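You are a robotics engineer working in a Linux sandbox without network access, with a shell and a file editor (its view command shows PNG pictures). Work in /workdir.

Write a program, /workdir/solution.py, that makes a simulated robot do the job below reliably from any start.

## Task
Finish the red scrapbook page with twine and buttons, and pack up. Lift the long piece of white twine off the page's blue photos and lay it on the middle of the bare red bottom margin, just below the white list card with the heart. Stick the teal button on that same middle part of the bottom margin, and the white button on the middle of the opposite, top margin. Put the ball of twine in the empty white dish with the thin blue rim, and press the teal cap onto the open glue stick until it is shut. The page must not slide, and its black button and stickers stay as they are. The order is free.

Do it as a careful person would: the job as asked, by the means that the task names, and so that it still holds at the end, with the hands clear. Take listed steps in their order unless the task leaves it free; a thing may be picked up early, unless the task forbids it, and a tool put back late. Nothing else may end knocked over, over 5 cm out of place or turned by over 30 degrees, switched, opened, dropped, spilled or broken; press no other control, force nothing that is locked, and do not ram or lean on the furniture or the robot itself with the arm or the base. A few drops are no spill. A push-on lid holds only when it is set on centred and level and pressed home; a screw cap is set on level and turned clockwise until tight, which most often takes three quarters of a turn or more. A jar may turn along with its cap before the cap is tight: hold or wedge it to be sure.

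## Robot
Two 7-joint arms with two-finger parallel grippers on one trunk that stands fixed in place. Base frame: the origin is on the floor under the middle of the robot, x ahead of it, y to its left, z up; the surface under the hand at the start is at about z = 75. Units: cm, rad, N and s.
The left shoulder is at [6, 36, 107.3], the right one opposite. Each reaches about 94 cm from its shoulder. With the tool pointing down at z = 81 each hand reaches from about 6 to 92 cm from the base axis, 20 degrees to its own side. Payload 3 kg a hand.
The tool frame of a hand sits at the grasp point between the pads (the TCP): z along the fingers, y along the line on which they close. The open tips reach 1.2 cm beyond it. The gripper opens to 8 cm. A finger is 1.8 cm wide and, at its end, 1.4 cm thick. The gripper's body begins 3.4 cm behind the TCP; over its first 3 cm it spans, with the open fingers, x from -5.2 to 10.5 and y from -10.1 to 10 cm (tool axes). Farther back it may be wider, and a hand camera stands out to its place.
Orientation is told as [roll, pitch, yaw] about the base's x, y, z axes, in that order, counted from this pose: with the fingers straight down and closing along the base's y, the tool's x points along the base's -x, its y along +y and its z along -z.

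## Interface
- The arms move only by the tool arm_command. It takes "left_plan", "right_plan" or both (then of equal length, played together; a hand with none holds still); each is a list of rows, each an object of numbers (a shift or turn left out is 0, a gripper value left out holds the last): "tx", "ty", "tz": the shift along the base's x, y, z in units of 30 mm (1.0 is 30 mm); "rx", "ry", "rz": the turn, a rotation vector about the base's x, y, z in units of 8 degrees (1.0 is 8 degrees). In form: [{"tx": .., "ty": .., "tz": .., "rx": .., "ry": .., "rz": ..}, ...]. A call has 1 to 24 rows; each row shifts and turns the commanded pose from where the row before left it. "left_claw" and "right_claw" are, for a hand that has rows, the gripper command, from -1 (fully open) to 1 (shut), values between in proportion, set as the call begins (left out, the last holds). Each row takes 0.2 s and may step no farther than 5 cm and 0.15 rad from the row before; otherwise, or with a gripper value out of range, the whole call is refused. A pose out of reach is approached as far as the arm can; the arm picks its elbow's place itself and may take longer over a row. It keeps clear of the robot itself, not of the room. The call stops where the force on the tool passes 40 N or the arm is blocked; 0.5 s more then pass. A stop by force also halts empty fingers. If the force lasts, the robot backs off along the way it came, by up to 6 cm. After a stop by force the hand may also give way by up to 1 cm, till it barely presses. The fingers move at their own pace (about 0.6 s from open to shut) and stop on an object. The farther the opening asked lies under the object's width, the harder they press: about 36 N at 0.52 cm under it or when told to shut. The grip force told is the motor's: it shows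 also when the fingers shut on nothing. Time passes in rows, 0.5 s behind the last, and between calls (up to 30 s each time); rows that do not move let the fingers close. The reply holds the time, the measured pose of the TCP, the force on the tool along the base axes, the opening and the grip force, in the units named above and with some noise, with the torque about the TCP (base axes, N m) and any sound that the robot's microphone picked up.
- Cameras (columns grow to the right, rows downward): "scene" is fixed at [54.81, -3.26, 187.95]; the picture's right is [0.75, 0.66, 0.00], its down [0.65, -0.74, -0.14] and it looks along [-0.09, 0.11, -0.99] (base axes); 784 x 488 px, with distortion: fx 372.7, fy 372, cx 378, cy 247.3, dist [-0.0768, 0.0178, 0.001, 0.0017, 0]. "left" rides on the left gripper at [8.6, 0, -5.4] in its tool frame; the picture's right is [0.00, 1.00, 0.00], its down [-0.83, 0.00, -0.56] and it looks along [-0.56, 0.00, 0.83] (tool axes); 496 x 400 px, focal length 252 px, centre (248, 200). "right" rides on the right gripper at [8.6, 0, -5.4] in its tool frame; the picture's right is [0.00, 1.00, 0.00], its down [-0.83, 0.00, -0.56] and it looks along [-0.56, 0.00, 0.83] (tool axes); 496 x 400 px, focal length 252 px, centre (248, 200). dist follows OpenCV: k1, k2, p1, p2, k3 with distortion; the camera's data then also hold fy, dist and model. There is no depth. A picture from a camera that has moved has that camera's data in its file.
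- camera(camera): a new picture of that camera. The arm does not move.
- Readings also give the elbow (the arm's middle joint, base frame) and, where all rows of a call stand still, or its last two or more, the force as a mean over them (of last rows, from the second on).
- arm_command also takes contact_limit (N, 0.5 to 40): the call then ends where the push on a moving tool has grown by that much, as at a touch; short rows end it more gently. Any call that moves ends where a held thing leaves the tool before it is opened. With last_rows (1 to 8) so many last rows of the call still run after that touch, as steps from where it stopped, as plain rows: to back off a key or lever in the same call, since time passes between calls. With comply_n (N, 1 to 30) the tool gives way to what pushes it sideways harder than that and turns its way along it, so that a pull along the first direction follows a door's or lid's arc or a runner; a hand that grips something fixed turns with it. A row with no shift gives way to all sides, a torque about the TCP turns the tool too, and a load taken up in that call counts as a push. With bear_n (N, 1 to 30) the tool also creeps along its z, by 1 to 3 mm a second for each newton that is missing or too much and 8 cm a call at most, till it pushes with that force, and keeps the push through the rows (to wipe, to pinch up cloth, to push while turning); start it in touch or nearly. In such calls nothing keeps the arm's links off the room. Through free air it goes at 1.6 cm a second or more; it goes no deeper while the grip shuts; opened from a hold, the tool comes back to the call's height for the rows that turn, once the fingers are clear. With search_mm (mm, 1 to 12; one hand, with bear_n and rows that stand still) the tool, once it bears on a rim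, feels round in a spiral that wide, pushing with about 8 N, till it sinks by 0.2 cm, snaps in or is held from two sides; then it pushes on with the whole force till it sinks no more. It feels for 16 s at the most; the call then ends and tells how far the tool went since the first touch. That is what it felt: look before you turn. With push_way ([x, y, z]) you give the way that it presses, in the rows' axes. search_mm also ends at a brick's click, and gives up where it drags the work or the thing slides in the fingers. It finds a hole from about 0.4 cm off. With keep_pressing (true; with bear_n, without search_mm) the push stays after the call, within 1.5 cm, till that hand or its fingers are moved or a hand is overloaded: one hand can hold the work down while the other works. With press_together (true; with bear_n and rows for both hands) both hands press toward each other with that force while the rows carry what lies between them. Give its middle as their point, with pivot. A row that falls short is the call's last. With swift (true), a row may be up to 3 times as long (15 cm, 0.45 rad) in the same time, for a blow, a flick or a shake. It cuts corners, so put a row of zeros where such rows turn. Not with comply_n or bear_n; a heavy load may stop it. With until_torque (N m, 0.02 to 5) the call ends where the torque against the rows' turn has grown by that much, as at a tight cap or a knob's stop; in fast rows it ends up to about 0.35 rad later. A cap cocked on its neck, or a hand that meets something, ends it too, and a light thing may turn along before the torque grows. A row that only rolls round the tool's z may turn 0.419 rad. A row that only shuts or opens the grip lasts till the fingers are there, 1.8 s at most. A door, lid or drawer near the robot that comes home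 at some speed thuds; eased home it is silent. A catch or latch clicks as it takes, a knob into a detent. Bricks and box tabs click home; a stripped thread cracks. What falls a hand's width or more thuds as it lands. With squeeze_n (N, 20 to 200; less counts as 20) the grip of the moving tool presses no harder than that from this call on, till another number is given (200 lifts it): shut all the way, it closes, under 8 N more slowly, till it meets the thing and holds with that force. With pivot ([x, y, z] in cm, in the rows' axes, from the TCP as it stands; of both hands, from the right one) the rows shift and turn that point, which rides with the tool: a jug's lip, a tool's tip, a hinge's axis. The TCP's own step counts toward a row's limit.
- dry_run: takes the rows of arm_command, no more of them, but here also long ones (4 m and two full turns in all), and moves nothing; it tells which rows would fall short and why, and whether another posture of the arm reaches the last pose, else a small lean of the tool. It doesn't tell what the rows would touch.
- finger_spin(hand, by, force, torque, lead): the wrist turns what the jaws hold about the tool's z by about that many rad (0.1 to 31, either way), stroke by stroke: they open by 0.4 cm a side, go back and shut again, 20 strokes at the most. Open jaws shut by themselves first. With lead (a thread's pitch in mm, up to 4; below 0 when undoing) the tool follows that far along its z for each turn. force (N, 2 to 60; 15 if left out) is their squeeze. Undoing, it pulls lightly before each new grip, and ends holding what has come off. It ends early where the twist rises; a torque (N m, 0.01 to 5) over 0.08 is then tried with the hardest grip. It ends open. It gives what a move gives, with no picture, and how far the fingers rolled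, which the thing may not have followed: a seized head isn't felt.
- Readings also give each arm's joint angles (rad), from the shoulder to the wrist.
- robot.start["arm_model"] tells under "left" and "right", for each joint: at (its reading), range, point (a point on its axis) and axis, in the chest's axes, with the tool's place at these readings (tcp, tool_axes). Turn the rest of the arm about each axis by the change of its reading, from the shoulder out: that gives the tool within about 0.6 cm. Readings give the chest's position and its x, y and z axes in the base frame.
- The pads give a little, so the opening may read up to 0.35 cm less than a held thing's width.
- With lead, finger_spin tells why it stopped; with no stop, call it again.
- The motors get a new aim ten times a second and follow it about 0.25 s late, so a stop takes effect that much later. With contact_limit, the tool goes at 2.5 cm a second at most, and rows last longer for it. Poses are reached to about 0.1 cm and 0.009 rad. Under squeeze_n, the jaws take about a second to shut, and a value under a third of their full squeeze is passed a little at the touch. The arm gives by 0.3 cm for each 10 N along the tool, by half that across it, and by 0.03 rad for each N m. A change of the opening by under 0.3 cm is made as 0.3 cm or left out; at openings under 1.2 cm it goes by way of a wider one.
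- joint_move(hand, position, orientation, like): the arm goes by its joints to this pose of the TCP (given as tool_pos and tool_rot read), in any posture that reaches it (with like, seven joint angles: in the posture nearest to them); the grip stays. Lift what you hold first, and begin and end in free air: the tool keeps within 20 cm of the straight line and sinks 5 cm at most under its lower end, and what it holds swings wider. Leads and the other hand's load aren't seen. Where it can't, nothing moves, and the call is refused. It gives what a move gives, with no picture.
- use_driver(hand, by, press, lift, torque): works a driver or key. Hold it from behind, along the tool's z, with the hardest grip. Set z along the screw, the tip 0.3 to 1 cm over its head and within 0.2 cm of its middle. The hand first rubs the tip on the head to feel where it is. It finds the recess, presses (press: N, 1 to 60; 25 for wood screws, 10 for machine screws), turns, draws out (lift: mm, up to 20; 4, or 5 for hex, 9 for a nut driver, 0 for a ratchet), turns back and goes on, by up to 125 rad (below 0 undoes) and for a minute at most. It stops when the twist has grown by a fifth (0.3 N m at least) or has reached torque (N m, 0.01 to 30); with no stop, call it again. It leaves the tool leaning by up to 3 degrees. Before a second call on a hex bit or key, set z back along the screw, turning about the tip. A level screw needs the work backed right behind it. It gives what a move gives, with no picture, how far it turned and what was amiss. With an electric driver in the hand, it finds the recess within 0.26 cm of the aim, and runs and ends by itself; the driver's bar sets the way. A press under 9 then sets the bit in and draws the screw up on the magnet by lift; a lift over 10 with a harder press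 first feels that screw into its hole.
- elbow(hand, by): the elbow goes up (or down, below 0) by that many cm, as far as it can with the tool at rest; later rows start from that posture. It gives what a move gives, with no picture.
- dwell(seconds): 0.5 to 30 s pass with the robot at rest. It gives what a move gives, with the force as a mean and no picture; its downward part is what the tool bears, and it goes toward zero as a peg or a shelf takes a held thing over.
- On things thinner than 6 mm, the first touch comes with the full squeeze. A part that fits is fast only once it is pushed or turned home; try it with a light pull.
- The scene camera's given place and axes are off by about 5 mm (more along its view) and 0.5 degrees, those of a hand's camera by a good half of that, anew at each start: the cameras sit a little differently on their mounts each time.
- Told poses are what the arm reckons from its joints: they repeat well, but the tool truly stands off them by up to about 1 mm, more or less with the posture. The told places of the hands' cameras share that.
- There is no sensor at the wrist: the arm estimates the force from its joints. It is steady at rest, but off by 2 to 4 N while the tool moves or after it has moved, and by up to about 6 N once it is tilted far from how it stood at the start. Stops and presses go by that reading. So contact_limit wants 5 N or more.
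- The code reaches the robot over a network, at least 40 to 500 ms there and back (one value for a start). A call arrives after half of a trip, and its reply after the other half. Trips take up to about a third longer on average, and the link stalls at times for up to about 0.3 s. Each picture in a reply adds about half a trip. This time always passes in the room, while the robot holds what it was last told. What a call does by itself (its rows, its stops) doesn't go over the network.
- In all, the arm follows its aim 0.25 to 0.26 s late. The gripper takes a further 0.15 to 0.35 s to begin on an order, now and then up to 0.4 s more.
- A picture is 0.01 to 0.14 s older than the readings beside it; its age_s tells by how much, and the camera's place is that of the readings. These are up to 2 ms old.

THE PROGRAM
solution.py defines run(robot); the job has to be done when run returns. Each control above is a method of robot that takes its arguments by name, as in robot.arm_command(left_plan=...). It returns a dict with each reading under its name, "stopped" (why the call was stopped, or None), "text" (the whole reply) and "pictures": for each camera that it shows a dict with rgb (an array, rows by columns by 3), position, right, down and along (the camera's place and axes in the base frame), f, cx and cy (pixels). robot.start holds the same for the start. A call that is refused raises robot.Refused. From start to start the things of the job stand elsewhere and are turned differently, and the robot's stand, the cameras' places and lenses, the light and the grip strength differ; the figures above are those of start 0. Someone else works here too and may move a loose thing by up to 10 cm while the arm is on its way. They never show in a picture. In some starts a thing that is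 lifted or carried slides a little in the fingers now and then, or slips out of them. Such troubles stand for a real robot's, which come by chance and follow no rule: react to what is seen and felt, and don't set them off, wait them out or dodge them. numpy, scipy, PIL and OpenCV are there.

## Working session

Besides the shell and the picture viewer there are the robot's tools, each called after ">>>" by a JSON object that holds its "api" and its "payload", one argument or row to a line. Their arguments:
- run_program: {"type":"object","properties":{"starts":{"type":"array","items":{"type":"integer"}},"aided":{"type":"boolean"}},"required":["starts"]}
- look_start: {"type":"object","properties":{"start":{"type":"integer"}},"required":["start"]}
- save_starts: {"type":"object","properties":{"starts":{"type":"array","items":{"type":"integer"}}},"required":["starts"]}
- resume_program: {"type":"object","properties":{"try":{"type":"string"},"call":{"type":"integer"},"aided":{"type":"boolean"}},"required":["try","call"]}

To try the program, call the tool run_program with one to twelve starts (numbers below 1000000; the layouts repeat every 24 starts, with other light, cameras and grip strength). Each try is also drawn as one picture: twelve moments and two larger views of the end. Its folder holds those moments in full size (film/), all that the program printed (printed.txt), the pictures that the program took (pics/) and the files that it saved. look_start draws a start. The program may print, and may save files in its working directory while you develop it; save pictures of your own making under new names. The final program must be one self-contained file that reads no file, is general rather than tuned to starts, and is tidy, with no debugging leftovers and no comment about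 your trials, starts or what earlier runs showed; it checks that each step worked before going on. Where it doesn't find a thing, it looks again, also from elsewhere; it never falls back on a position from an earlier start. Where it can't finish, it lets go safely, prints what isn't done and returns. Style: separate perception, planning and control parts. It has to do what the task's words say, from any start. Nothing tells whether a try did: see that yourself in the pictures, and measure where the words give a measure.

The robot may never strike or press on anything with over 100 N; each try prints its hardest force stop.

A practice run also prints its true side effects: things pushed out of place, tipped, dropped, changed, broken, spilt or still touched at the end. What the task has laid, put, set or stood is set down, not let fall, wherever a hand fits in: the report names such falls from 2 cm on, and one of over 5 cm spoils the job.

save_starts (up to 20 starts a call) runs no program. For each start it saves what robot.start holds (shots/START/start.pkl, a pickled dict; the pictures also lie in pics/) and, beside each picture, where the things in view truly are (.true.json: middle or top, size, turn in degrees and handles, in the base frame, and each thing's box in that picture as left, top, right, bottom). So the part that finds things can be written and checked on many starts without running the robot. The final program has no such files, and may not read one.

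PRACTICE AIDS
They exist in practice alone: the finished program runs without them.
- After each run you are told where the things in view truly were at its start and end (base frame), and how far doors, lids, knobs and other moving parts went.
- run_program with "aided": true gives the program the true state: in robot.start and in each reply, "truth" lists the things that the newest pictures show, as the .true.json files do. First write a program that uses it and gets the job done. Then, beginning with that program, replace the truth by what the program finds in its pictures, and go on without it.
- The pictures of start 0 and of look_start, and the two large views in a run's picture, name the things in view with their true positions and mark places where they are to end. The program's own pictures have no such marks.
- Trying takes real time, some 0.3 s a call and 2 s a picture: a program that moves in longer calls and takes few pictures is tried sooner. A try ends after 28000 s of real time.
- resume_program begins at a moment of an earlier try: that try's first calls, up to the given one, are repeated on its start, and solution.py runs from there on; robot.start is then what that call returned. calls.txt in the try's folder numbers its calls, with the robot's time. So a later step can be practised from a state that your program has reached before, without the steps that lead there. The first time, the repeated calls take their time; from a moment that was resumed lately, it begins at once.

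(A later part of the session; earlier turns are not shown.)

>>> {"api": "run_program", "payload": {
  "starts": [0,2,3,4,5,6,7,9,10,14,15,18],
  "aided": true
}}

```text
start 0: the program crashed; ended at 52 s after 22 calls; force stops 0; side effects: twine long is still touched; picture: runs/015_start0/film.png
truly, at the start (base frame, cm): long piece of twine middle [67.8, -3.1, 75.5]; page bottom margin top [56.8, 5.4, 75.0], turned -95.0 degrees; self-adhesive button middle [47.9, -3.6, 75.3], turned -9.0 degrees; page top margin top [82.5, -0.4, 75.0], turned -95.0 degrees; self-adhesive button middle [40.6, 12.3, 75.3], turned 81.0 degrees; ball of twine middle [43.7, 24.4, 78.3], turned 23.0 degrees; bead dish middle [40.9, 46.6, 76.2], turned -70.0 degrees; glue stick middle [37.7, -15.9, 79.1], turned -59.0 degrees; self-adhesive button middle [67.0, -28.5, 75.3], turned -90.0 degrees; self-adhesive button middle [67.5, -33.5, 75.3], turned -65.0 degrees; card middle [76.0, -33.0, 75.0], turned -86.0 degrees; glue stick cap middle [42.0, -24.0, 76.7], turned -90.0 degrees; ticket booth sticker middle [68.3, -8.1, 75.6], turned -90.0 degrees; brown tape roll middle [68.7, 28.6, 75.3], turned -90.0 degrees; paper film frame middle [63.2, 35.6, 75.3], its own corners [[61.7, 36.1, 75.2], [62.1, 34.4, 75.2], [64.6, 35.1, 75.3], [64.2, 36.9, 75.3]], 100% lying open; film strip paper middle [59.3, 33.9, 75.0], its own corners [[56.6, 34.8, 75.0], [57.7, 31.6, 75.0], [62.0, 33.1, 75.0], [61.0, 36.3, 75.0]], 100% lying open
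truly, at the end (base frame, cm): long piece of twine middle [60.7, 6.3, 83.6]; page bottom margin top [56.8, 5.4, 75.0], turned -95.0 degrees; self-adhesive button middle [47.9, -3.6, 75.3], turned -9.0 degrees; page top margin top [82.5, -0.4, 75.0], turned -95.0 degrees; self-adhesive button middle [40.6, 12.3, 75.3], turned 81.0 degrees; ball of twine middle [43.7, 24.4, 78.3], turned 23.0 degrees; bead dish middle [40.9, 46.6, 76.2], turned -70.0 degrees; glue stick middle [37.7, -15.9, 79.1], turned -59.0 degrees; self-adhesive button middle [62.1, 7.5, 75.4], turned -70.0 degrees; short piece of twine middle [64.1, 8.7, 75.3]; heart sticker middle [65.3, 4.9, 75.2], turned -90.0 degrees; scrapbook page middle [69.6, 3.0, 75.2], turned -95.0 degrees; ticket booth sticker middle [68.3, -8.2, 75.6], turned -90.0 degrees; star sticker middle [80.3, 9.9, 75.3], turned -90.0 degrees; brown tape roll middle [68.7, 28.6, 75.3], turned -90.0 degrees; film strip paper middle [59.3, 33.9, 75.0], its own corners [[56.6, 34.8, 75.0], [57.7, 31.6, 75.0], [62.0, 33.1, 75.0], [61.0, 36.3, 75.0]], 100% lying open
Traceback (most recent call last):
  File "/workdir/dev_x1.py", line 32, in run
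    a.move(lay,pace=1.5,rest=2); a.look(); end=lay.over(page.place(BOTTOM_MARGIN.middle+[0,sg*2.2]))
    ~~~~~~^^^^^^^^^^^^^^^^^^^^^
  File "/workdir/built.py", line 680, in move
    raise Trouble(f"the {self.side} hand did not get to {np.round(poses[-1].xyz, 1)}: {stopped}")
built.Trouble: the right hand did not get to [57.4 12.  89. ]: None

start 2: the program crashed; ended at 49 s after 22 calls; force stops 0; side effects: twine long is still touched; picture: runs/015_start2/film.png
truly, at the start (base frame, cm): long piece of twine middle [67.8, -3.0, 75.5]; page bottom margin top [56.8, 5.5, 75.0], turned -95.0 degrees; self-adhesive button middle [44.4, -1.7, 75.3], turned 169.0 degrees; page top margin top [82.5, -0.4, 75.0], turned -95.0 degrees; self-adhesive button middle [30.7, 19.9, 75.3], turned -40.0 degrees; ball of twine middle [27.7, 33.1, 78.3], turned 144.0 degrees; bead dish middle [42.3, 24.2, 76.2], turned -158.0 degrees; glue stick middle [30.8, -16.6, 79.1], turned -4.0 degrees; ticket booth sticker middle [68.3, -8.1, 75.6], turned -90.0 degrees; self-adhesive button middle [67.0, -28.5, 75.3], turned -90.0 degrees; self-adhesive button middle [67.5, -33.5, 75.3], turned -65.0 degrees; scrapbook page middle [69.6, 3.0, 75.2], turned -95.0 degrees; film strip paper middle [59.3, 34.0, 75.0], its own corners [[56.6, 34.8, 75.0], [57.7, 31.6, 75.0], [62.0, 33.1, 75.0], [61.0, 36.4, 75.0]], 100% lying open; card middle [76.0, -33.0, 75.0], turned -86.0 degrees; paper camera middle [59.3, 36.2, 75.2], its own corners [[57.5, 38.4, 75.2], [56.4, 35.8, 75.2], [61.1, 34.0, 75.2], [62.2, 36.5, 75.3]], 100% lying open; paper pennant middle [59.6, 36.7, 75.2], its own corners [[58.3, 36.7, 75.2], [58.3, 36.5, 75.2], [61.3, 35.5, 75.3], [60.4,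 38.1, 75.2]], 100% lying open
truly, at the end (base frame, cm): long piece of twine middle [60.5, 6.8, 84.0]; page bottom margin top [56.8, 5.5, 75.0], turned -95.0 degrees; self-adhesive button middle [44.4, -1.7, 75.3], turned 169.0 degrees; page top margin top [82.5, -0.3, 75.0], turned -95.0 degrees; self-adhesive button middle [30.7, 19.9, 75.3], turned -40.0 degrees; ball of twine middle [27.7, 33.1, 78.3], turned 144.0 degrees; bead dish middle [42.3, 24.2, 76.2], turned -158.0 degrees; glue stick middle [30.8, -16.6, 79.1], turned -4.0 degrees; self-adhesive button middle [62.1, 7.6, 75.4], turned -70.0 degrees; short piece of twine middle [64.1, 8.7, 75.3]; heart sticker middle [65.3, 5.0, 75.2], turned -90.0 degrees; scrapbook page middle [69.6, 3.0, 75.2], turned -95.0 degrees; ticket booth sticker middle [68.3, -8.1, 75.6], turned -90.0 degrees; star sticker middle [80.3, 10.0, 75.3], turned -90.0 degrees; brown tape roll middle [68.7, 28.6, 75.3], turned -90.0 degrees; film strip paper middle [59.3, 34.0, 75.0], its own corners [[56.6, 34.8, 75.0], [57.7, 31.6, 75.0], [62.0, 33.1, 75.0], [61.0, 36.4, 75.0]], 100% lying open
Traceback (most recent call last):
  File "/workdir/dev_x1.py", line 32, in run
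    a.move(lay,pace=1.5,rest=2); a.look(); end=lay.over(page.place(BOTTOM_MARGIN.middle+[0,sg*2.2]))
    ~~~~~~^^^^^^^^^^^^^^^^^^^^^
  File "/workdir/built.py", line 680, in move
    raise Trouble(f"the {self.side} hand did not get to {np.round(poses[-1].xyz, 1)}: {stopped}")
built.Trouble: the right hand did not get to [57.5 11.7 89. ]: None

start 3: the program crashed; ended at 54 s after 23 calls; force stops 0; side effects: twine long is still touched; picture: runs/015_start3/film.png
truly, at the start (base frame, cm): long piece of twine middle [67.8, -3.1, 75.5]; page bottom margin top [56.8, 5.4, 75.0], turned -95.0 degrees; self-adhesive button middle [45.2, 5.5, 75.3], turned 134.0 degrees; page top margin top [82.5, -0.4, 75.0], turned -95.0 degrees; self-adhesive button middle [40.0, 8.0, 75.3], turned -90.0 degrees; ball of twine middle [41.1, 29.1, 78.3], turned -41.0 degrees; bead dish middle [26.7, 16.8, 76.2], turned 85.0 degrees; glue stick middle [45.2, -14.7, 79.1], turned -53.0 degrees; glue stick cap middle [42.0, -24.0, 76.7], turned -90.0 degrees; brown tape roll middle [68.7, 28.6, 75.3], turned -90.0 degrees; self-adhesive button middle [67.0, -28.5, 75.3], turned -90.0 degrees; film strip paper middle [59.3, 33.9, 75.0], its own corners [[56.6, 34.8, 75.0], [57.7, 31.6, 75.0], [62.0, 33.1, 75.0], [61.0, 36.3, 75.0]], 100% lying open; paper film frame middle [63.2, 35.6, 75.3], its own corners [[61.7, 36.1, 75.2], [62.1, 34.4, 75.2], [64.6, 35.1, 75.3], [64.2, 36.9, 75.3]], 100% lying open; paper camera middle [59.3, 36.2, 75.2], its own corners [[57.5, 38.4, 75.2], [56.4, 35.8, 75.2], [61.1, 33.9, 75.2], [62.2, 36.5, 75.3]], 100% lying open; paper pennant middle [59.6, 36.7, 75.2], its own corners [[58.3, 36.7, 75.2], [58.3, 36.5, 75.2],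 [61.4, 35.5, 75.3], [60.4, 38.1, 75.2]], 100% lying open; paper clock face middle [59.5, 36.6, 75.1], its own corners [[58.1, 37.9, 75.1], [58.1, 35.1, 75.1], [61.0, 35.2, 75.2], [61.0, 38.1, 75.2]], 100% lying open
truly, at the end (base frame, cm): long piece of twine middle [61.5, 6.5, 83.7]; page bottom margin top [56.8, 5.5, 75.0], turned -95.0 degrees; self-adhesive button middle [45.2, 5.5, 75.3], turned 134.0 degrees; page top margin top [82.5, -0.4, 75.0], turned -95.0 degrees; self-adhesive button middle [40.0, 8.0, 75.3], turned -90.0 degrees; ball of twine middle [41.1, 29.1, 78.3], turned -41.0 degrees; bead dish middle [26.7, 16.8, 76.2], turned 85.0 degrees; glue stick middle [45.2, -14.7, 79.1], turned -53.0 degrees; self-adhesive button middle [62.1, 7.5, 75.4], turned -70.0 degrees; short piece of twine middle [64.1, 8.7, 75.3]; heart sticker middle [65.3, 5.0, 75.2], turned -90.0 degrees; scrapbook page middle [69.6, 3.0, 75.2], turned -95.0 degrees; ticket booth sticker middle [68.3, -8.1, 75.6], turned -90.0 degrees; star sticker middle [80.3, 10.0, 75.3], turned -90.0 degrees; brown tape roll middle [68.7, 28.6, 75.3], turned -90.0 degrees; film strip paper middle [59.3, 33.9, 75.0], its own corners [[56.6, 34.8, 75.0], [57.7, 31.6, 75.0], [62.0, 33.1, 75.0], [61.0, 36.3, 75.0]], 100% lying open
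Traceback (most recent call last):
  File "/workdir/dev_x1.py", line 32, in run
    a.move(lay,pace=1.5,rest=2); a.look(); end=lay.over(page.place(BOTTOM_MARGIN.middle+[0,sg*2.2]))
    ~~~~~~^^^^^^^^^^^^^^^^^^^^^
  File "/workdir/built.py", line 680, in move
    raise Trouble(f"the {self.side} hand did not get to {np.round(poses[-1].xyz, 1)}: {stopped}")
built.Trouble: the right hand did not get to [57.8 11.8 89. ]: None

start 4: the program crashed; ended at 58 s after 23 calls; force stops 0; side effects: none; picture: runs/015_start4/film.png
truly, at the start (base frame, cm): long piece of twine middle [67.8, -3.0, 75.5]; page bottom margin top [56.8, 5.5, 75.0], turned -95.0 degrees; self-adhesive button middle [47.5, -4.8, 75.3], turned -95.0 degrees; page top margin top [82.5, -0.4, 75.0], turned -95.0 degrees; self-adhesive button middle [36.3, 11.3, 75.3], turned 114.0 degrees; ball of twine middle [35.3, 23.5, 78.3], turned -88.0 degrees; bead dish middle [43.6, 51.4, 76.2], turned 109.0 degrees; glue stick middle [33.6, -18.9, 79.1], turned -55.0 degrees; film strip paper middle [59.3, 34.0, 75.0], its own corners [[56.6, 34.8, 75.0], [57.7, 31.6, 75.0], [62.0, 33.1, 75.0], [61.0, 36.4, 75.0]], 100% lying open; paper camera middle [59.3, 36.2, 75.2], its own corners [[57.5, 38.4, 75.2], [56.4, 35.8, 75.2], [61.1, 34.0, 75.2], [62.2, 36.5, 75.3]], 100% lying open; paper clock face middle [59.5, 36.6, 75.1], its own corners [[58.1, 38.0, 75.1], [58.1, 35.1, 75.1], [61.0, 35.2, 75.2], [61.0, 38.1, 75.2]], 100% lying open; paper pennant middle [59.6, 36.7, 75.2], its own corners [[58.3, 36.7, 75.2], [58.3, 36.5, 75.2], [61.3, 35.5, 75.3], [60.4, 38.1, 75.2]], 100% lying open; paper film frame middle [63.2, 35.6, 75.3], its own corners [[61.7, 36.2, 75.2], [62.1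, 34.4, 75.2], [64.6, 35.1, 75.3], [64.2, 36.9, 75.3]], 100% lying open; brown tape roll middle [68.7, 28.6, 75.3], turned -90.0 degrees; black paper offcut middle [56.6, 38.6, 75.0], its own corners [[52.5, 39.3, 75.0], [55.8, 35.1, 75.0], [60.4, 37.5, 75.0], [57.6, 42.7, 75.0]], 100% lying open; round paper tag middle [62.7, 37.9, 75.3], its own corners [[60.7, 39.8, 75.2], [60.7, 35.8, 75.3], [64.7, 36.0, 75.4], [64.7, 40.1, 75.3]], 100% lying open
truly, at the end (base frame, cm): long piece of twine middle [67.9, -2.7, 75.5]; page bottom margin top [56.9, 5.8, 75.0], turned -95.0 degrees; self-adhesive button middle [47.5, -4.8, 75.3], turned -95.0 degrees; page top margin top [82.6, 0.0, 75.0], turned -95.0 degrees; self-adhesive button middle [36.3, 11.3, 75.3], turned 114.0 degrees; ball of twine middle [35.3, 23.5, 78.3], turned -88.0 degrees; bead dish middle [43.6, 51.4, 76.2], turned 109.0 degrees; glue stick middle [33.6, -18.9, 79.1], turned -55.0 degrees; self-adhesive button middle [62.2, 7.9, 75.4], turned -70.0 degrees; short piece of twine middle [64.2, 9.0, 75.3]; heart sticker middle [65.4, 5.3, 75.2], turned -90.0 degrees; scrapbook page middle [69.7, 3.3, 75.2], turned -95.0 degrees; ticket booth sticker middle [68.4, -7.8, 75.6], turned -90.0 degrees; star sticker middle [80.4, 10.3, 75.3], turned -90.0 degrees; brown tape roll middle [68.7, 28.6, 75.3], turned -90.0 degrees; film strip paper middle [59.3, 34.0, 75.0], its own corners [[56.6, 34.8, 75.0], [57.7, 31.6, 75.0], [62.0, 33.1, 75.0], [61.0, 36.4, 75.0]], 100% lying open
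Traceback (most recent call last):
  File "/workdir/dev_x1.py", line 32, in run
    a.move(lay,pace=1.5,rest=2); a.look(); end=lay.over(page.place(BOTTOM_MARGIN.middle+[0,sg*2.2]))
    ~~~~~~^^^^^^^^^^^^^^^^^^^^^
  File "/workdir/built.py", line 680, in move
    raise Trouble(f"the {self.side} hand did not get to {np.round(poses[-1].xyz, 1)}: {stopped}")
built.Trouble: the right hand did not get to [57.4 11.5 89. ]: None

start 5: the program crashed; ended at 47 s after 21 calls; force stops 0; side effects: twine long is still touched; picture: runs/015_start5/film.png
truly, at the start (base frame, cm): long piece of twine middle [67.8, -3.1, 75.5]; page bottom margin top [56.8, 5.4, 75.0], turned -95.0 degrees; self-adhesive button middle [47.5, -20.2, 75.3], turned 172.0 degrees; page top margin top [82.5, -0.4, 75.0], turned -95.0 degrees; self-adhesive button middle [33.9, 16.7, 75.3], turned -69.0 degrees; ball of twine middle [26.8, 5.1, 78.3], turned -146.0 degrees; bead dish middle [38.7, 46.1, 76.2], turned -39.0 degrees; glue stick middle [33.7, -16.8, 79.1], turned 33.0 degrees; brown tape roll middle [68.7, 28.6, 75.3], turned -90.0 degrees; film strip paper middle [59.3, 33.9, 75.0], its own corners [[56.6, 34.8, 75.0], [57.7, 31.6, 75.0], [62.0, 33.1, 75.0], [61.0, 36.3, 75.0]], 100% lying open; paper film frame middle [63.2, 35.6, 75.3], its own corners [[61.7, 36.1, 75.2], [62.1, 34.4, 75.2], [64.6, 35.1, 75.3], [64.2, 36.9, 75.3]], 100% lying open; paper camera middle [59.3, 36.2, 75.2], its own corners [[57.5, 38.4, 75.2], [56.4, 35.8, 75.2], [61.1, 33.9, 75.2], [62.2, 36.5, 75.3]], 100% lying open; paper pennant middle [59.6, 36.7, 75.2], its own corners [[58.3, 36.7, 75.2], [58.3, 36.5, 75.2], [61.4, 35.5, 75.3], [60.4, 38.1, 75.2]], 100% lying open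; paper clock face middle [59.5, 36.6, 75.1], its own corners [[58.1, 37.9, 75.1], [58.1, 35.1, 75.1], [61.0, 35.2, 75.2], [61.0, 38.1, 75.2]], 100% lying open; round paper tag middle [62.7, 37.9, 75.3], its own corners [[60.8, 39.8, 75.2], [60.7, 35.8, 75.3], [64.7, 36.0, 75.4], [64.7, 40.1, 75.3]], 100% lying open; spare zip pull middle [68.9, 38.5, 75.5], turned -116.0 degrees
truly, at the end (base frame, cm): long piece of twine middle [61.0, 5.6, 84.2]; page bottom margin top [56.8, 5.4, 75.0], turned -95.0 degrees; self-adhesive button middle [47.5, -20.2, 75.3], turned 172.0 degrees; page top margin top [82.5, -0.4, 75.0], turned -95.0 degrees; self-adhesive button middle [33.9, 16.7, 75.3], turned -69.0 degrees; ball of twine middle [26.8, 5.1, 78.3], turned -146.0 degrees; bead dish middle [38.7, 46.1, 76.2], turned -39.0 degrees; glue stick middle [33.7, -16.8, 79.1], turned 33.0 degrees; self-adhesive button middle [62.1, 7.5, 75.4], turned -70.0 degrees; short piece of twine middle [64.1, 8.7, 75.3]; heart sticker middle [65.3, 4.9, 75.2], turned -90.0 degrees; scrapbook page middle [69.7, 3.0, 75.2], turned -95.0 degrees; ticket booth sticker middle [68.3, -8.2, 75.6], turned -90.0 degrees; star sticker middle [80.3, 9.9, 75.3], turned -90.0 degrees; brown tape roll middle [68.7, 28.6, 75.3], turned -90.0 degrees; film strip paper middle [59.3, 33.9, 75.0], its own corners [[56.6, 34.8, 75.0], [57.7, 31.6, 75.0], [62.0, 33.1, 75.0], [61.0, 36.3, 75.0]], 100% lying open
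Traceback (most recent call last):
  File "/workdir/dev_x1.py", line 32, in run
    a.move(lay,pace=1.5,rest=2); a.look(); end=lay.over(page.place(BOTTOM_MARGIN.middle+[0,sg*2.2]))
    ~~~~~~^^^^^^^^^^^^^^^^^^^^^
  File "/workdir/built.py", line 680, in move
    raise Trouble(f"the {self.side} hand did not get to {np.round(poses[-1].xyz, 1)}: {stopped}")
built.Trouble: the right hand did not get to [57.5 11.7 89. ]: None

start 6: the program crashed; ended at 50 s after 22 calls; force stops 0; side effects: twine long is still touched; picture: runs/015_start6/film.png
truly, at the start (base frame, cm): long piece of twine middle [67.8, -3.1, 75.5]; page bottom margin top [56.8, 5.4, 75.0], turned -95.0 degrees; self-adhesive button middle [46.4, 3.8, 75.3], turned -143.0 degrees; page top margin top [82.5, -0.4, 75.0], turned -95.0 degrees; self-adhesive button middle [41.3, 10.5, 75.3], turned -101.0 degrees; ball of twine middle [46.2, 38.4, 78.3], turned 71.0 degrees; bead dish middle [33.5, 53.7, 76.2], turned -157.0 degrees; glue stick middle [35.6, -16.3, 79.1], turned 0.0 degrees; self-adhesive button middle [67.0, -28.5, 75.3], turned -90.0 degrees; self-adhesive button middle [67.5, -33.5, 75.3], turned -65.0 degrees; ticket booth sticker middle [68.3, -8.1, 75.6], turned -90.0 degrees; card middle [76.0, -33.0, 75.0], turned -86.0 degrees; glue stick cap middle [42.0, -24.0, 76.7], turned -90.0 degrees; scrapbook page middle [69.6, 3.0, 75.2], turned -95.0 degrees; brown tape roll middle [68.7, 28.6, 75.3], turned -90.0 degrees; paper film frame middle [63.2, 35.6, 75.3], its own corners [[61.7, 36.1, 75.2], [62.1, 34.4, 75.2], [64.6, 35.1, 75.3], [64.2, 36.9, 75.3]], 100% lying open
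truly, at the end (base frame, cm): long piece of twine middle [61.4, 4.3, 85.5]; page bottom margin top [56.8, 5.5, 75.0], turned -95.0 degrees; self-adhesive button middle [46.4, 3.8, 75.3], turned -143.0 degrees; page top margin top [82.5, -0.4, 75.0], turned -95.0 degrees; self-adhesive button middle [41.3, 10.5, 75.3], turned -101.0 degrees; ball of twine middle [46.2, 38.4, 78.3], turned 71.0 degrees; bead dish middle [33.5, 53.7, 76.2], turned -157.0 degrees; glue stick middle [35.6, -16.3, 79.1], turned 0.0 degrees; self-adhesive button middle [62.1, 7.6, 75.4], turned -70.0 degrees; heart sticker middle [65.3, 5.0, 75.2], turned -90.0 degrees; short piece of twine middle [64.1, 8.7, 75.3]; scrapbook page middle [69.6, 3.0, 75.2], turned -95.0 degrees; ticket booth sticker middle [68.3, -8.1, 75.6], turned -90.0 degrees; star sticker middle [80.3, 10.0, 75.3], turned -90.0 degrees; brown tape roll middle [68.7, 28.6, 75.3], turned -90.0 degrees; film strip paper middle [59.3, 33.9, 75.0], its own corners [[56.6, 34.8, 75.0], [57.7, 31.6, 75.0], [62.0, 33.1, 75.0], [61.0, 36.3, 75.0]], 100% lying open
Traceback (most recent call last):
  File "/workdir/dev_x1.py", line 32, in run
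    a.move(lay,pace=1.5,rest=2); a.look(); end=lay.over(page.place(BOTTOM_MARGIN.middle+[0,sg*2.2]))
    ~~~~~~^^^^^^^^^^^^^^^^^^^^^
  File "/workdir/built.py", line 680, in move
    raise Trouble(f"the {self.side} hand did not get to {np.round(poses[-1].xyz, 1)}: {stopped}")
built.Trouble: the right hand did not get to [57.4 10.1 89. ]: None

start 7: the program crashed; ended at 58 s after 22 calls; force stops 0; side effects: twine long is still touched; picture: runs/015_start7/film.png
truly, at the start (base frame, cm): long piece of twine middle [67.8, -3.1, 75.5]; page bottom margin top [56.8, 5.4, 75.0], turned -95.0 degrees; self-adhesive button middle [43.4, -2.7, 75.3], turned -130.0 degrees; page top margin top [82.5, -0.4, 75.0], turned -95.0 degrees; self-adhesive button middle [26.4, -0.5, 75.3], turned -175.0 degrees; ball of twine middle [31.1, 9.4, 78.3], turned -116.0 degrees; bead dish middle [33.5, 41.1, 76.2], turned 156.0 degrees; glue stick middle [45.4, -14.9, 79.1], turned -49.0 degrees; glue stick cap middle [42.0, -24.0, 76.7], turned -90.0 degrees; self-adhesive button middle [67.0, -28.5, 75.3], turned -90.0 degrees; ticket booth sticker middle [68.3, -8.1, 75.6], turned -90.0 degrees; self-adhesive button middle [62.1, 7.5, 75.4], turned -70.0 degrees; self-adhesive button middle [67.5, -33.5, 75.3], turned -65.0 degrees; short piece of twine middle [64.1, 8.7, 75.3]; brown tape roll middle [68.7, 28.6, 75.3], turned -90.0 degrees; film strip paper middle [59.3, 33.9, 75.0], its own corners [[56.6, 34.8, 75.0], [57.7, 31.6, 75.0], [62.0, 33.1, 75.0], [61.0, 36.3, 75.0]], 100% lying open
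truly, at the end (base frame, cm): long piece of twine middle [60.6, 8.0, 83.6]; page bottom margin top [56.8, 5.5, 75.0], turned -95.0 degrees; self-adhesive button middle [43.4, -2.7, 75.3], turned -130.0 degrees; page top margin top [82.5, -0.4, 75.0], turned -95.0 degrees; self-adhesive button middle [26.4, -0.5, 75.3], turned -175.0 degrees; ball of twine middle [31.1, 9.4, 78.3], turned -116.0 degrees; bead dish middle [33.5, 41.1, 76.2], turned 156.0 degrees; glue stick middle [45.4, -14.9, 79.1], turned -49.0 degrees; self-adhesive button middle [62.1, 7.5, 75.4], turned -70.0 degrees; short piece of twine middle [64.1, 8.7, 75.3]; heart sticker middle [65.3, 5.0, 75.2], turned -90.0 degrees; scrapbook page middle [69.7, 3.0, 75.2], turned -95.0 degrees; ticket booth sticker middle [68.3, -8.1, 75.6], turned -90.0 degrees; star sticker middle [80.3, 10.0, 75.3], turned -90.0 degrees; brown tape roll middle [68.7, 28.6, 75.3], turned -90.0 degrees; film strip paper middle [59.3, 33.9, 75.0], its own corners [[56.6, 34.8, 75.0], [57.7, 31.6, 75.0], [62.0, 33.1, 75.0], [61.0, 36.3, 75.0]], 100% lying open
Traceback (most recent call last):
  File "/workdir/dev_x1.py", line 32, in run
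    a.move(lay,pace=1.5,rest=2); a.look(); end=lay.over(page.place(BOTTOM_MARGIN.middle+[0,sg*2.2]))
    ~~~~~~^^^^^^^^^^^^^^^^^^^^^
  File "/workdir/built.py", line 680, in move
    raise Trouble(f"the {self.side} hand did not get to {np.round(poses[-1].xyz, 1)}: {stopped}")
built.Trouble: the right hand did not get to [57.6 13.1 89. ]: None

start 9: the program crashed; ended at 58 s after 22 calls; force stops 0; side effects: twine long is still touched; picture: runs/015_start9/film.png
truly, at the start (base frame, cm): long piece of twine middle [67.8, -3.1, 75.5]; page bottom margin top [56.8, 5.4, 75.0], turned -95.0 degrees; self-adhesive button middle [41.9, -7.4, 75.3], turned 131.0 degrees; page top margin top [82.5, -0.4, 75.0], turned -95.0 degrees; self-adhesive button middle [27.0, 9.1, 75.3], turned 67.0 degrees; ball of twine middle [40.9, 37.0, 78.3], turned -108.0 degrees; bead dish middle [28.5, 29.3, 76.2], turned 81.0 degrees; glue stick middle [28.6, -22.3, 79.1], turned -41.0 degrees; film strip paper middle [59.3, 33.9, 75.0], its own corners [[56.6, 34.8, 75.0], [57.7, 31.6, 75.0], [62.0, 33.1, 75.0], [61.0, 36.3, 75.0]], 100% lying open; paper camera middle [59.3, 36.2, 75.2], its own corners [[57.5, 38.4, 75.2], [56.4, 35.8, 75.2], [61.1, 33.9, 75.2], [62.2, 36.5, 75.3]], 100% lying open; paper pennant middle [59.6, 36.7, 75.2], its own corners [[58.3, 36.7, 75.2], [58.3, 36.5, 75.2], [61.4, 35.5, 75.3], [60.4, 38.1, 75.2]], 100% lying open; paper clock face middle [59.5, 36.6, 75.1], its own corners [[58.1, 37.9, 75.1], [58.1, 35.1, 75.1], [61.0, 35.2, 75.2], [61.0, 38.1, 75.2]], 100% lying open; paper film frame middle [63.2, 35.6, 75.3], its own corners [[61.7, 36.1, 75.2], [62.1, 34.4, 75.2], [64.6, 35.1, 75.3], [64.2, 36.9, 75.3]],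 100% lying open; round paper tag middle [62.7, 37.9, 75.3], its own corners [[60.8, 39.8, 75.2], [60.7, 35.8, 75.3], [64.7, 36.0, 75.4], [64.7, 40.1, 75.3]], 100% lying open; black paper offcut middle [56.6, 38.6, 75.0], its own corners [[52.5, 39.2, 75.0], [55.8, 35.1, 75.0], [60.4, 37.5, 75.0], [57.6, 42.7, 75.0]], 100% lying open; small paper flag middle [57.4, 39.3, 75.2], its own corners [[57.0, 39.0, 75.2], [57.0, 38.9, 75.2], [57.8, 38.6, 75.2], [57.7, 40.7, 75.2]], 100% lying open
truly, at the end (base frame, cm): long piece of twine middle [60.3, 6.7, 84.0]; page bottom margin top [56.8, 5.4, 75.0], turned -95.0 degrees; self-adhesive button middle [41.9, -7.4, 75.3], turned 131.0 degrees; page top margin top [82.5, -0.4, 75.0], turned -95.0 degrees; self-adhesive button middle [27.0, 9.1, 75.3], turned 67.0 degrees; ball of twine middle [40.9, 37.0, 78.3], turned -108.0 degrees; bead dish middle [28.5, 29.3, 76.2], turned 81.0 degrees; glue stick middle [28.6, -22.3, 79.1], turned -41.0 degrees; self-adhesive button middle [62.1, 7.5, 75.4], turned -70.0 degrees; short piece of twine middle [64.1, 8.7, 75.3]; heart sticker middle [65.3, 4.9, 75.2], turned -90.0 degrees; scrapbook page middle [69.7, 3.0, 75.2], turned -95.0 degrees; ticket booth sticker middle [68.3, -8.2, 75.6], turned -90.0 degrees; star sticker middle [80.3, 9.9, 75.3], turned -90.0 degrees; brown tape roll middle [68.7, 28.6, 75.3], turned -90.0 degrees; film strip paper middle [59.3, 33.9, 75.0], its own corners [[56.6, 34.8, 75.0], [57.7, 31.6, 75.0], [62.0, 33.1, 75.0], [61.0, 36.3, 75.0]], 100% lying open
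Traceback (most recent call last):
  File "/workdir/dev_x1.py", line 32, in run
    a.move(lay,pace=1.5,rest=2); a.look(); end=lay.over(page.place(BOTTOM_MARGIN.middle+[0,sg*2.2]))
    ~~~~~~^^^^^^^^^^^^^^^^^^^^^
  File "/workdir/built.py", line 680, in move
    raise Trouble(f"the {self.side} hand did not get to {np.round(poses[-1].xyz, 1)}: {stopped}")
built.Trouble: the right hand did not get to [57.6 11.7 89. ]: None

start 10: the program crashed; ended at 52 s after 22 calls; force stops 0; side effects: twine long is still touched; picture: runs/015_start10/film.png
truly, at the start (base frame, cm): long piece of twine middle [67.8, -3.1, 75.5]; page bottom margin top [56.8, 5.4, 75.0], turned -95.0 degrees; self-adhesive button middle [42.4, 5.8, 75.3], turned 21.0 degrees; page top margin top [82.5, -0.4, 75.0], turned -95.0 degrees; self-adhesive button middle [33.0, 7.6, 75.3], turned 45.0 degrees; ball of twine middle [27.2, 26.1, 78.3], turned 179.0 degrees; bead dish middle [43.5, 44.2, 76.2], turned -163.0 degrees; glue stick middle [38.4, -19.8, 79.1], turned 75.0 degrees; paper film frame middle [63.2, 35.6, 75.3], its own corners [[61.7, 36.1, 75.2], [62.1, 34.4, 75.2], [64.6, 35.1, 75.3], [64.2, 36.9, 75.3]], 100% lying open; brown tape roll middle [68.7, 28.6, 75.3], turned -90.0 degrees; film strip paper middle [59.3, 33.9, 75.0], its own corners [[56.6, 34.8, 75.0], [57.7, 31.6, 75.0], [62.0, 33.1, 75.0], [61.0, 36.3, 75.0]], 100% lying open; glue stick cap middle [42.0, -24.0, 76.7], turned -90.0 degrees; paper camera middle [59.3, 36.2, 75.2], its own corners [[57.5, 38.4, 75.2], [56.4, 35.8, 75.2], [61.1, 33.9, 75.2], [62.2, 36.5, 75.3]], 100% lying open; paper pennant middle [59.6, 36.7, 75.2], its own corners [[58.3, 36.7, 75.2], [58.3, 36.5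, 75.2], [61.4, 35.5, 75.3], [60.4, 38.1, 75.2]], 100% lying open; round paper tag middle [62.7, 37.9, 75.3], its own corners [[60.8, 39.8, 75.2], [60.7, 35.8, 75.3], [64.7, 36.0, 75.4], [64.7, 40.1, 75.3]], 100% lying open; paper clock face middle [59.5, 36.6, 75.1], its own corners [[58.1, 37.9, 75.1], [58.1, 35.1, 75.1], [61.0, 35.2, 75.2], [61.0, 38.1, 75.2]], 100% lying open
truly, at the end (base frame, cm): long piece of twine middle [60.9, 5.9, 83.4]; page bottom margin top [56.8, 5.3, 75.0], turned -95.0 degrees; self-adhesive button middle [42.4, 5.8, 75.3], turned 21.0 degrees; page top margin top [82.5, -0.5, 75.0], turned -95.0 degrees; self-adhesive button middle [33.0, 7.6, 75.3], turned 45.0 degrees; ball of twine middle [27.2, 26.1, 78.3], turned 179.0 degrees; bead dish middle [43.5, 44.2, 76.2], turned -163.0 degrees; glue stick middle [38.4, -19.8, 79.1], turned 75.0 degrees; self-adhesive button middle [62.1, 7.5, 75.4], turned -70.0 degrees; short piece of twine middle [64.1, 8.6, 75.3]; heart sticker middle [65.3, 4.9, 75.2], turned -90.0 degrees; scrapbook page middle [69.7, 2.9, 75.2], turned -95.0 degrees; ticket booth sticker middle [68.3, -8.2, 75.6], turned -90.0 degrees; star sticker middle [80.3, 9.9, 75.3], turned -90.0 degrees; brown tape roll middle [68.7, 28.6, 75.3], turned -90.0 degrees; film strip paper middle [59.3, 33.9, 75.0], its own corners [[56.6, 34.8, 75.0], [57.7, 31.6, 75.0], [62.0, 33.1, 75.0], [61.0, 36.3, 75.0]], 100% lying open
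Traceback (most recent call last):
  File "/workdir/dev_x1.py", line 32, in run
    a.move(lay,pace=1.5,rest=2); a.look(); end=lay.over(page.place(BOTTOM_MARGIN.middle+[0,sg*2.2]))
    ~~~~~~^^^^^^^^^^^^^^^^^^^^^
  File "/workdir/built.py", line 680, in move
    raise Trouble(f"the {self.side} hand did not get to {np.round(poses[-1].xyz, 1)}: {stopped}")
built.Trouble: the right hand did not get to [57.5 11.9 89. ]: None

start 14: the program crashed; ended at 56 s after 23 calls; force stops 0; side effects: twine long is still touched; picture: runs/015_start14/film.png
truly, at the start (base frame, cm): long piece of twine middle [67.8, -3.1, 75.5]; page bottom margin top [56.8, 5.4, 75.0], turned -95.0 degrees; self-adhesive button middle [26.9, -17.4, 75.3], turned -139.0 degrees; page top margin top [82.5, -0.4, 75.0], turned -95.0 degrees; self-adhesive button middle [25.2, 2.6, 75.3], turned -3.0 degrees; ball of twine middle [37.3, 19.1, 78.3], turned -10.0 degrees; bead dish middle [43.9, 51.7, 76.2], turned 127.0 degrees; glue stick middle [38.3, -18.4, 79.1], turned 92.0 degrees; brown tape roll middle [68.7, 28.6, 75.3], turned -90.0 degrees; film strip paper middle [59.3, 33.9, 75.0], its own corners [[56.6, 34.8, 75.0], [57.7, 31.6, 75.0], [62.0, 33.1, 75.0], [61.0, 36.3, 75.0]], 100% lying open; paper film frame middle [63.2, 35.6, 75.3], its own corners [[61.7, 36.1, 75.2], [62.1, 34.4, 75.2], [64.6, 35.1, 75.3], [64.2, 36.9, 75.3]], 100% lying open; paper camera middle [59.3, 36.2, 75.2], its own corners [[57.5, 38.4, 75.2], [56.4, 35.8, 75.2], [61.1, 33.9, 75.2], [62.2, 36.5, 75.3]], 100% lying open; paper pennant middle [59.6, 36.7, 75.2], its own corners [[58.3, 36.7, 75.2], [58.3, 36.5, 75.2], [61.4, 35.5, 75.3], [60.4, 38.1, 75.2]], 100% lying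 open; paper clock face middle [59.5, 36.6, 75.1], its own corners [[58.1, 37.9, 75.1], [58.1, 35.1, 75.1], [61.0, 35.2, 75.2], [61.0, 38.1, 75.2]], 100% lying open; round paper tag middle [62.7, 37.9, 75.3], its own corners [[60.8, 39.8, 75.2], [60.7, 35.8, 75.3], [64.7, 36.0, 75.4], [64.7, 40.1, 75.3]], 100% lying open; self-adhesive button middle [67.0, -28.5, 75.3], turned -90.0 degrees
truly, at the end (base frame, cm): long piece of twine middle [60.8, 6.1, 83.7]; page bottom margin top [56.8, 5.5, 75.0], turned -95.0 degrees; self-adhesive button middle [26.9, -17.4, 75.3], turned -139.0 degrees; page top margin top [82.5, -0.4, 75.0], turned -95.0 degrees; self-adhesive button middle [25.2, 2.6, 75.3], turned -3.0 degrees; ball of twine middle [37.3, 19.1, 78.3], turned -10.0 degrees; bead dish middle [43.9, 51.7, 76.2], turned 127.0 degrees; glue stick middle [38.3, -18.4, 79.1], turned 92.0 degrees; self-adhesive button middle [62.1, 7.5, 75.4], turned -70.0 degrees; short piece of twine middle [64.1, 8.7, 75.3]; heart sticker middle [65.3, 5.0, 75.2], turned -90.0 degrees; scrapbook page middle [69.7, 3.0, 75.2], turned -95.0 degrees; ticket booth sticker middle [68.3, -8.1, 75.6], turned -90.0 degrees; star sticker middle [80.3, 10.0, 75.3], turned -90.0 degrees; brown tape roll middle [68.7, 28.6, 75.3], turned -90.0 degrees; film strip paper middle [59.3, 33.9, 75.0], its own corners [[56.6, 34.8, 75.0], [57.7, 31.6, 75.0], [62.0, 33.1, 75.0], [61.0, 36.3, 75.0]], 100% lying open
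Traceback (most recent call last):
  File "/workdir/dev_x1.py", line 32, in run
    a.move(lay,pace=1.5,rest=2); a.look(); end=lay.over(page.place(BOTTOM_MARGIN.middle+[0,sg*2.2]))
    ~~~~~~^^^^^^^^^^^^^^^^^^^^^
  File "/workdir/built.py", line 680, in move
    raise Trouble(f"the {self.side} hand did not get to {np.round(poses[-1].xyz, 1)}: {stopped}")
built.Trouble: the right hand did not get to [57.4 10.4 89. ]: None

start 15: the program ran to its end; ended at 61 s after 26 calls; force stops 0; side effects: none; picture: runs/015_start15/film.png
truly, at the start (base frame, cm): long piece of twine middle [67.8, -3.1, 75.5]; page bottom margin top [56.8, 5.4, 75.0], turned -95.0 degrees; self-adhesive button middle [43.5, -2.6, 75.3], turned 71.0 degrees; page top margin top [82.5, -0.4, 75.0], turned -95.0 degrees; self-adhesive button middle [37.4, 10.0, 75.3], turned -67.0 degrees; ball of twine middle [28.4, 7.0, 78.3], turned 124.0 degrees; bead dish middle [38.3, 43.9, 76.2], turned 21.0 degrees; glue stick middle [34.3, -16.7, 79.1], turned 174.0 degrees; glue stick cap middle [42.0, -24.0, 76.7], turned -90.0 degrees; self-adhesive button middle [62.1, 7.5, 75.4], turned -70.0 degrees; short piece of twine middle [64.1, 8.7, 75.3]; film strip paper middle [59.3, 33.9, 75.0], its own corners [[56.6, 34.8, 75.0], [57.7, 31.6, 75.0], [62.0, 33.1, 75.0], [61.0, 36.3, 75.0]], 100% lying open; brown tape roll middle [68.7, 28.6, 75.3], turned -90.0 degrees; paper camera middle [59.3, 36.2, 75.2], its own corners [[57.5, 38.4, 75.2], [56.4, 35.8, 75.2], [61.1, 33.9, 75.2], [62.2, 36.5, 75.3]], 100% lying open; paper film frame middle [63.2, 35.6, 75.3], its own corners [[61.7, 36.1, 75.2], [62.1, 34.4, 75.2], [64.6, 35.1, 75.3], [64.2, 36.9, 75.3]], 100%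 lying open; paper pennant middle [59.6, 36.7, 75.2], its own corners [[58.3, 36.7, 75.2], [58.3, 36.5, 75.2], [61.4, 35.5, 75.3], [60.4, 38.1, 75.2]], 100% lying open
truly, at the end (base frame, cm): long piece of twine middle [57.6, 6.1, 75.1]; page bottom margin top [56.8, 5.5, 75.0], turned -95.0 degrees; self-adhesive button middle [43.5, -2.6, 75.3], turned 71.0 degrees; page top margin top [82.5, -0.4, 75.0], turned -95.0 degrees; ball of twine middle [28.4, 7.0, 78.3], turned 124.0 degrees; bead dish middle [38.3, 43.9, 76.2], turned 21.0 degrees; self-adhesive button middle [62.1, 7.5, 75.4], turned -70.0 degrees; short piece of twine middle [64.1, 8.7, 75.3]; heart sticker middle [65.3, 5.0, 75.2], turned -90.0 degrees; scrapbook page middle [69.6, 3.0, 75.2], turned -95.0 degrees; ticket booth sticker middle [68.3, -8.1, 75.6], turned -90.0 degrees; brown tape roll middle [68.7, 28.6, 75.3], turned -90.0 degrees; film strip paper middle [59.3, 33.9, 75.0], its own corners [[56.6, 34.8, 75.0], [57.7, 31.6, 75.0], [62.0, 33.1, 75.0], [61.0, 36.3, 75.0]], 100% lying open; star sticker middle [80.3, 10.0, 75.3], turned -90.0 degrees; glue stick cap middle [42.0, -24.0, 76.7], turned -90.0 degrees; paper camera middle [59.3, 36.2, 75.2], its own corners [[57.5, 38.4, 75.2], [56.4, 35.8, 75.2], [61.1, 33.9, 75.2], [62.2, 36.5, 75.3]], 100% lying open
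(9, 8.5, 0, 1) touch 76.64 [69.61  2.92] 354.3 112

start 18: the program crashed; ended at 55 s after 23 calls; force stops 0; side effects: twine long is still touched; picture: runs/015_start18/film.png
truly, at the start (base frame, cm): long piece of twine middle [67.8, -3.0, 75.5]; page bottom margin top [56.8, 5.5, 75.0], turned -95.0 degrees; self-adhesive button middle [47.4, -0.6, 75.3], turned -63.0 degrees; page top margin top [82.5, -0.4, 75.0], turned -95.0 degrees; self-adhesive button middle [45.0, 12.4, 75.3], turned -132.0 degrees; ball of twine middle [27.8, 4.4, 78.3], turned -72.0 degrees; bead dish middle [42.7, 49.3, 76.2], turned -97.0 degrees; glue stick middle [25.9, -19.6, 79.1], turned 60.0 degrees; film strip paper middle [59.3, 34.0, 75.0], its own corners [[56.6, 34.8, 75.0], [57.7, 31.6, 75.0], [62.0, 33.1, 75.0], [61.0, 36.4, 75.0]], 100% lying open; paper camera middle [59.3, 36.2, 75.2], its own corners [[57.5, 38.4, 75.2], [56.4, 35.8, 75.2], [61.1, 34.0, 75.2], [62.2, 36.5, 75.3]], 100% lying open; paper clock face middle [59.5, 36.6, 75.1], its own corners [[58.1, 38.0, 75.1], [58.1, 35.1, 75.1], [61.0, 35.2, 75.2], [61.0, 38.1, 75.2]], 100% lying open; paper pennant middle [59.6, 36.7, 75.2], its own corners [[58.3, 36.7, 75.2], [58.3, 36.5, 75.2], [61.3, 35.5, 75.3], [60.4, 38.1, 75.2]], 100% lying open; paper film frame middle [63.2, 35.6, 75.3], its own corners [[61.7, 36.2, 75.2], [62.1, 34.4, 75.2], [64.6, 35.1, 75.3], [64.2, 36.9, 75.3]], 100% lying open; brown tape roll middle [68.7, 28.6, 75.3], turned -90.0 degrees; black paper offcut middle [56.6, 38.6, 75.0], its own corners [[52.5, 39.3, 75.0], [55.8, 35.1, 75.0], [60.4, 37.5, 75.0], [57.6, 42.7, 75.0]], 100% lying open; round paper tag middle [62.7, 37.9, 75.3], its own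 corners [[60.7, 39.8, 75.2], [60.7, 35.8, 75.3], [64.7, 36.0, 75.4], [64.7, 40.1, 75.3]], 100% lying open
truly, at the end (base frame, cm): long piece of twine middle [61.3, 7.4, 83.8]; page bottom margin top [56.8, 5.3, 75.0], turned -95.0 degrees; self-adhesive button middle [47.4, -0.6, 75.3], turned -63.0 degrees; page top margin top [82.5, -0.5, 75.0], turned -95.0 degrees; self-adhesive button middle [45.0, 12.4, 75.3], turned -132.0 degrees; ball of twine middle [27.8, 4.4, 78.3], turned -72.0 degrees; bead dish middle [42.7, 49.3, 76.2], turned -97.0 degrees; glue stick middle [25.9, -19.6, 79.1], turned 60.0 degrees; self-adhesive button middle [62.1, 7.5, 75.4], turned -70.0 degrees; short piece of twine middle [64.1, 8.6, 75.3]; heart sticker middle [65.3, 4.9, 75.2], turned -90.0 degrees; scrapbook page middle [69.6, 2.9, 75.2], turned -95.0 degrees; ticket booth sticker middle [68.3, -8.2, 75.6], turned -90.0 degrees; star sticker middle [80.3, 9.9, 75.3], turned -90.0 degrees; brown tape roll middle [68.7, 28.6, 75.3], turned -90.0 degrees; film strip paper middle [59.3, 34.0, 75.0], its own corners [[56.6, 34.8, 75.0], [57.7, 31.6, 75.0], [62.0, 33.1, 75.0], [61.0, 36.4, 75.0]], 100% lying open
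Traceback (most recent call last):
  File "/workdir/dev_x1.py", line 32, in run
    a.move(lay,pace=1.5,rest=2); a.look(); end=lay.over(page.place(BOTTOM_MARGIN.middle+[0,sg*2.2]))
    ~~~~~~^^^^^^^^^^^^^^^^^^^^^
  File "/workdir/built.py", line 680, in move
    raise Trouble(f"the {self.side} hand did not get to {np.round(poses[-1].xyz, 1)}: {stopped}")
built.Trouble: the right hand did not get to [57.6 13.2 89. ]: None
```

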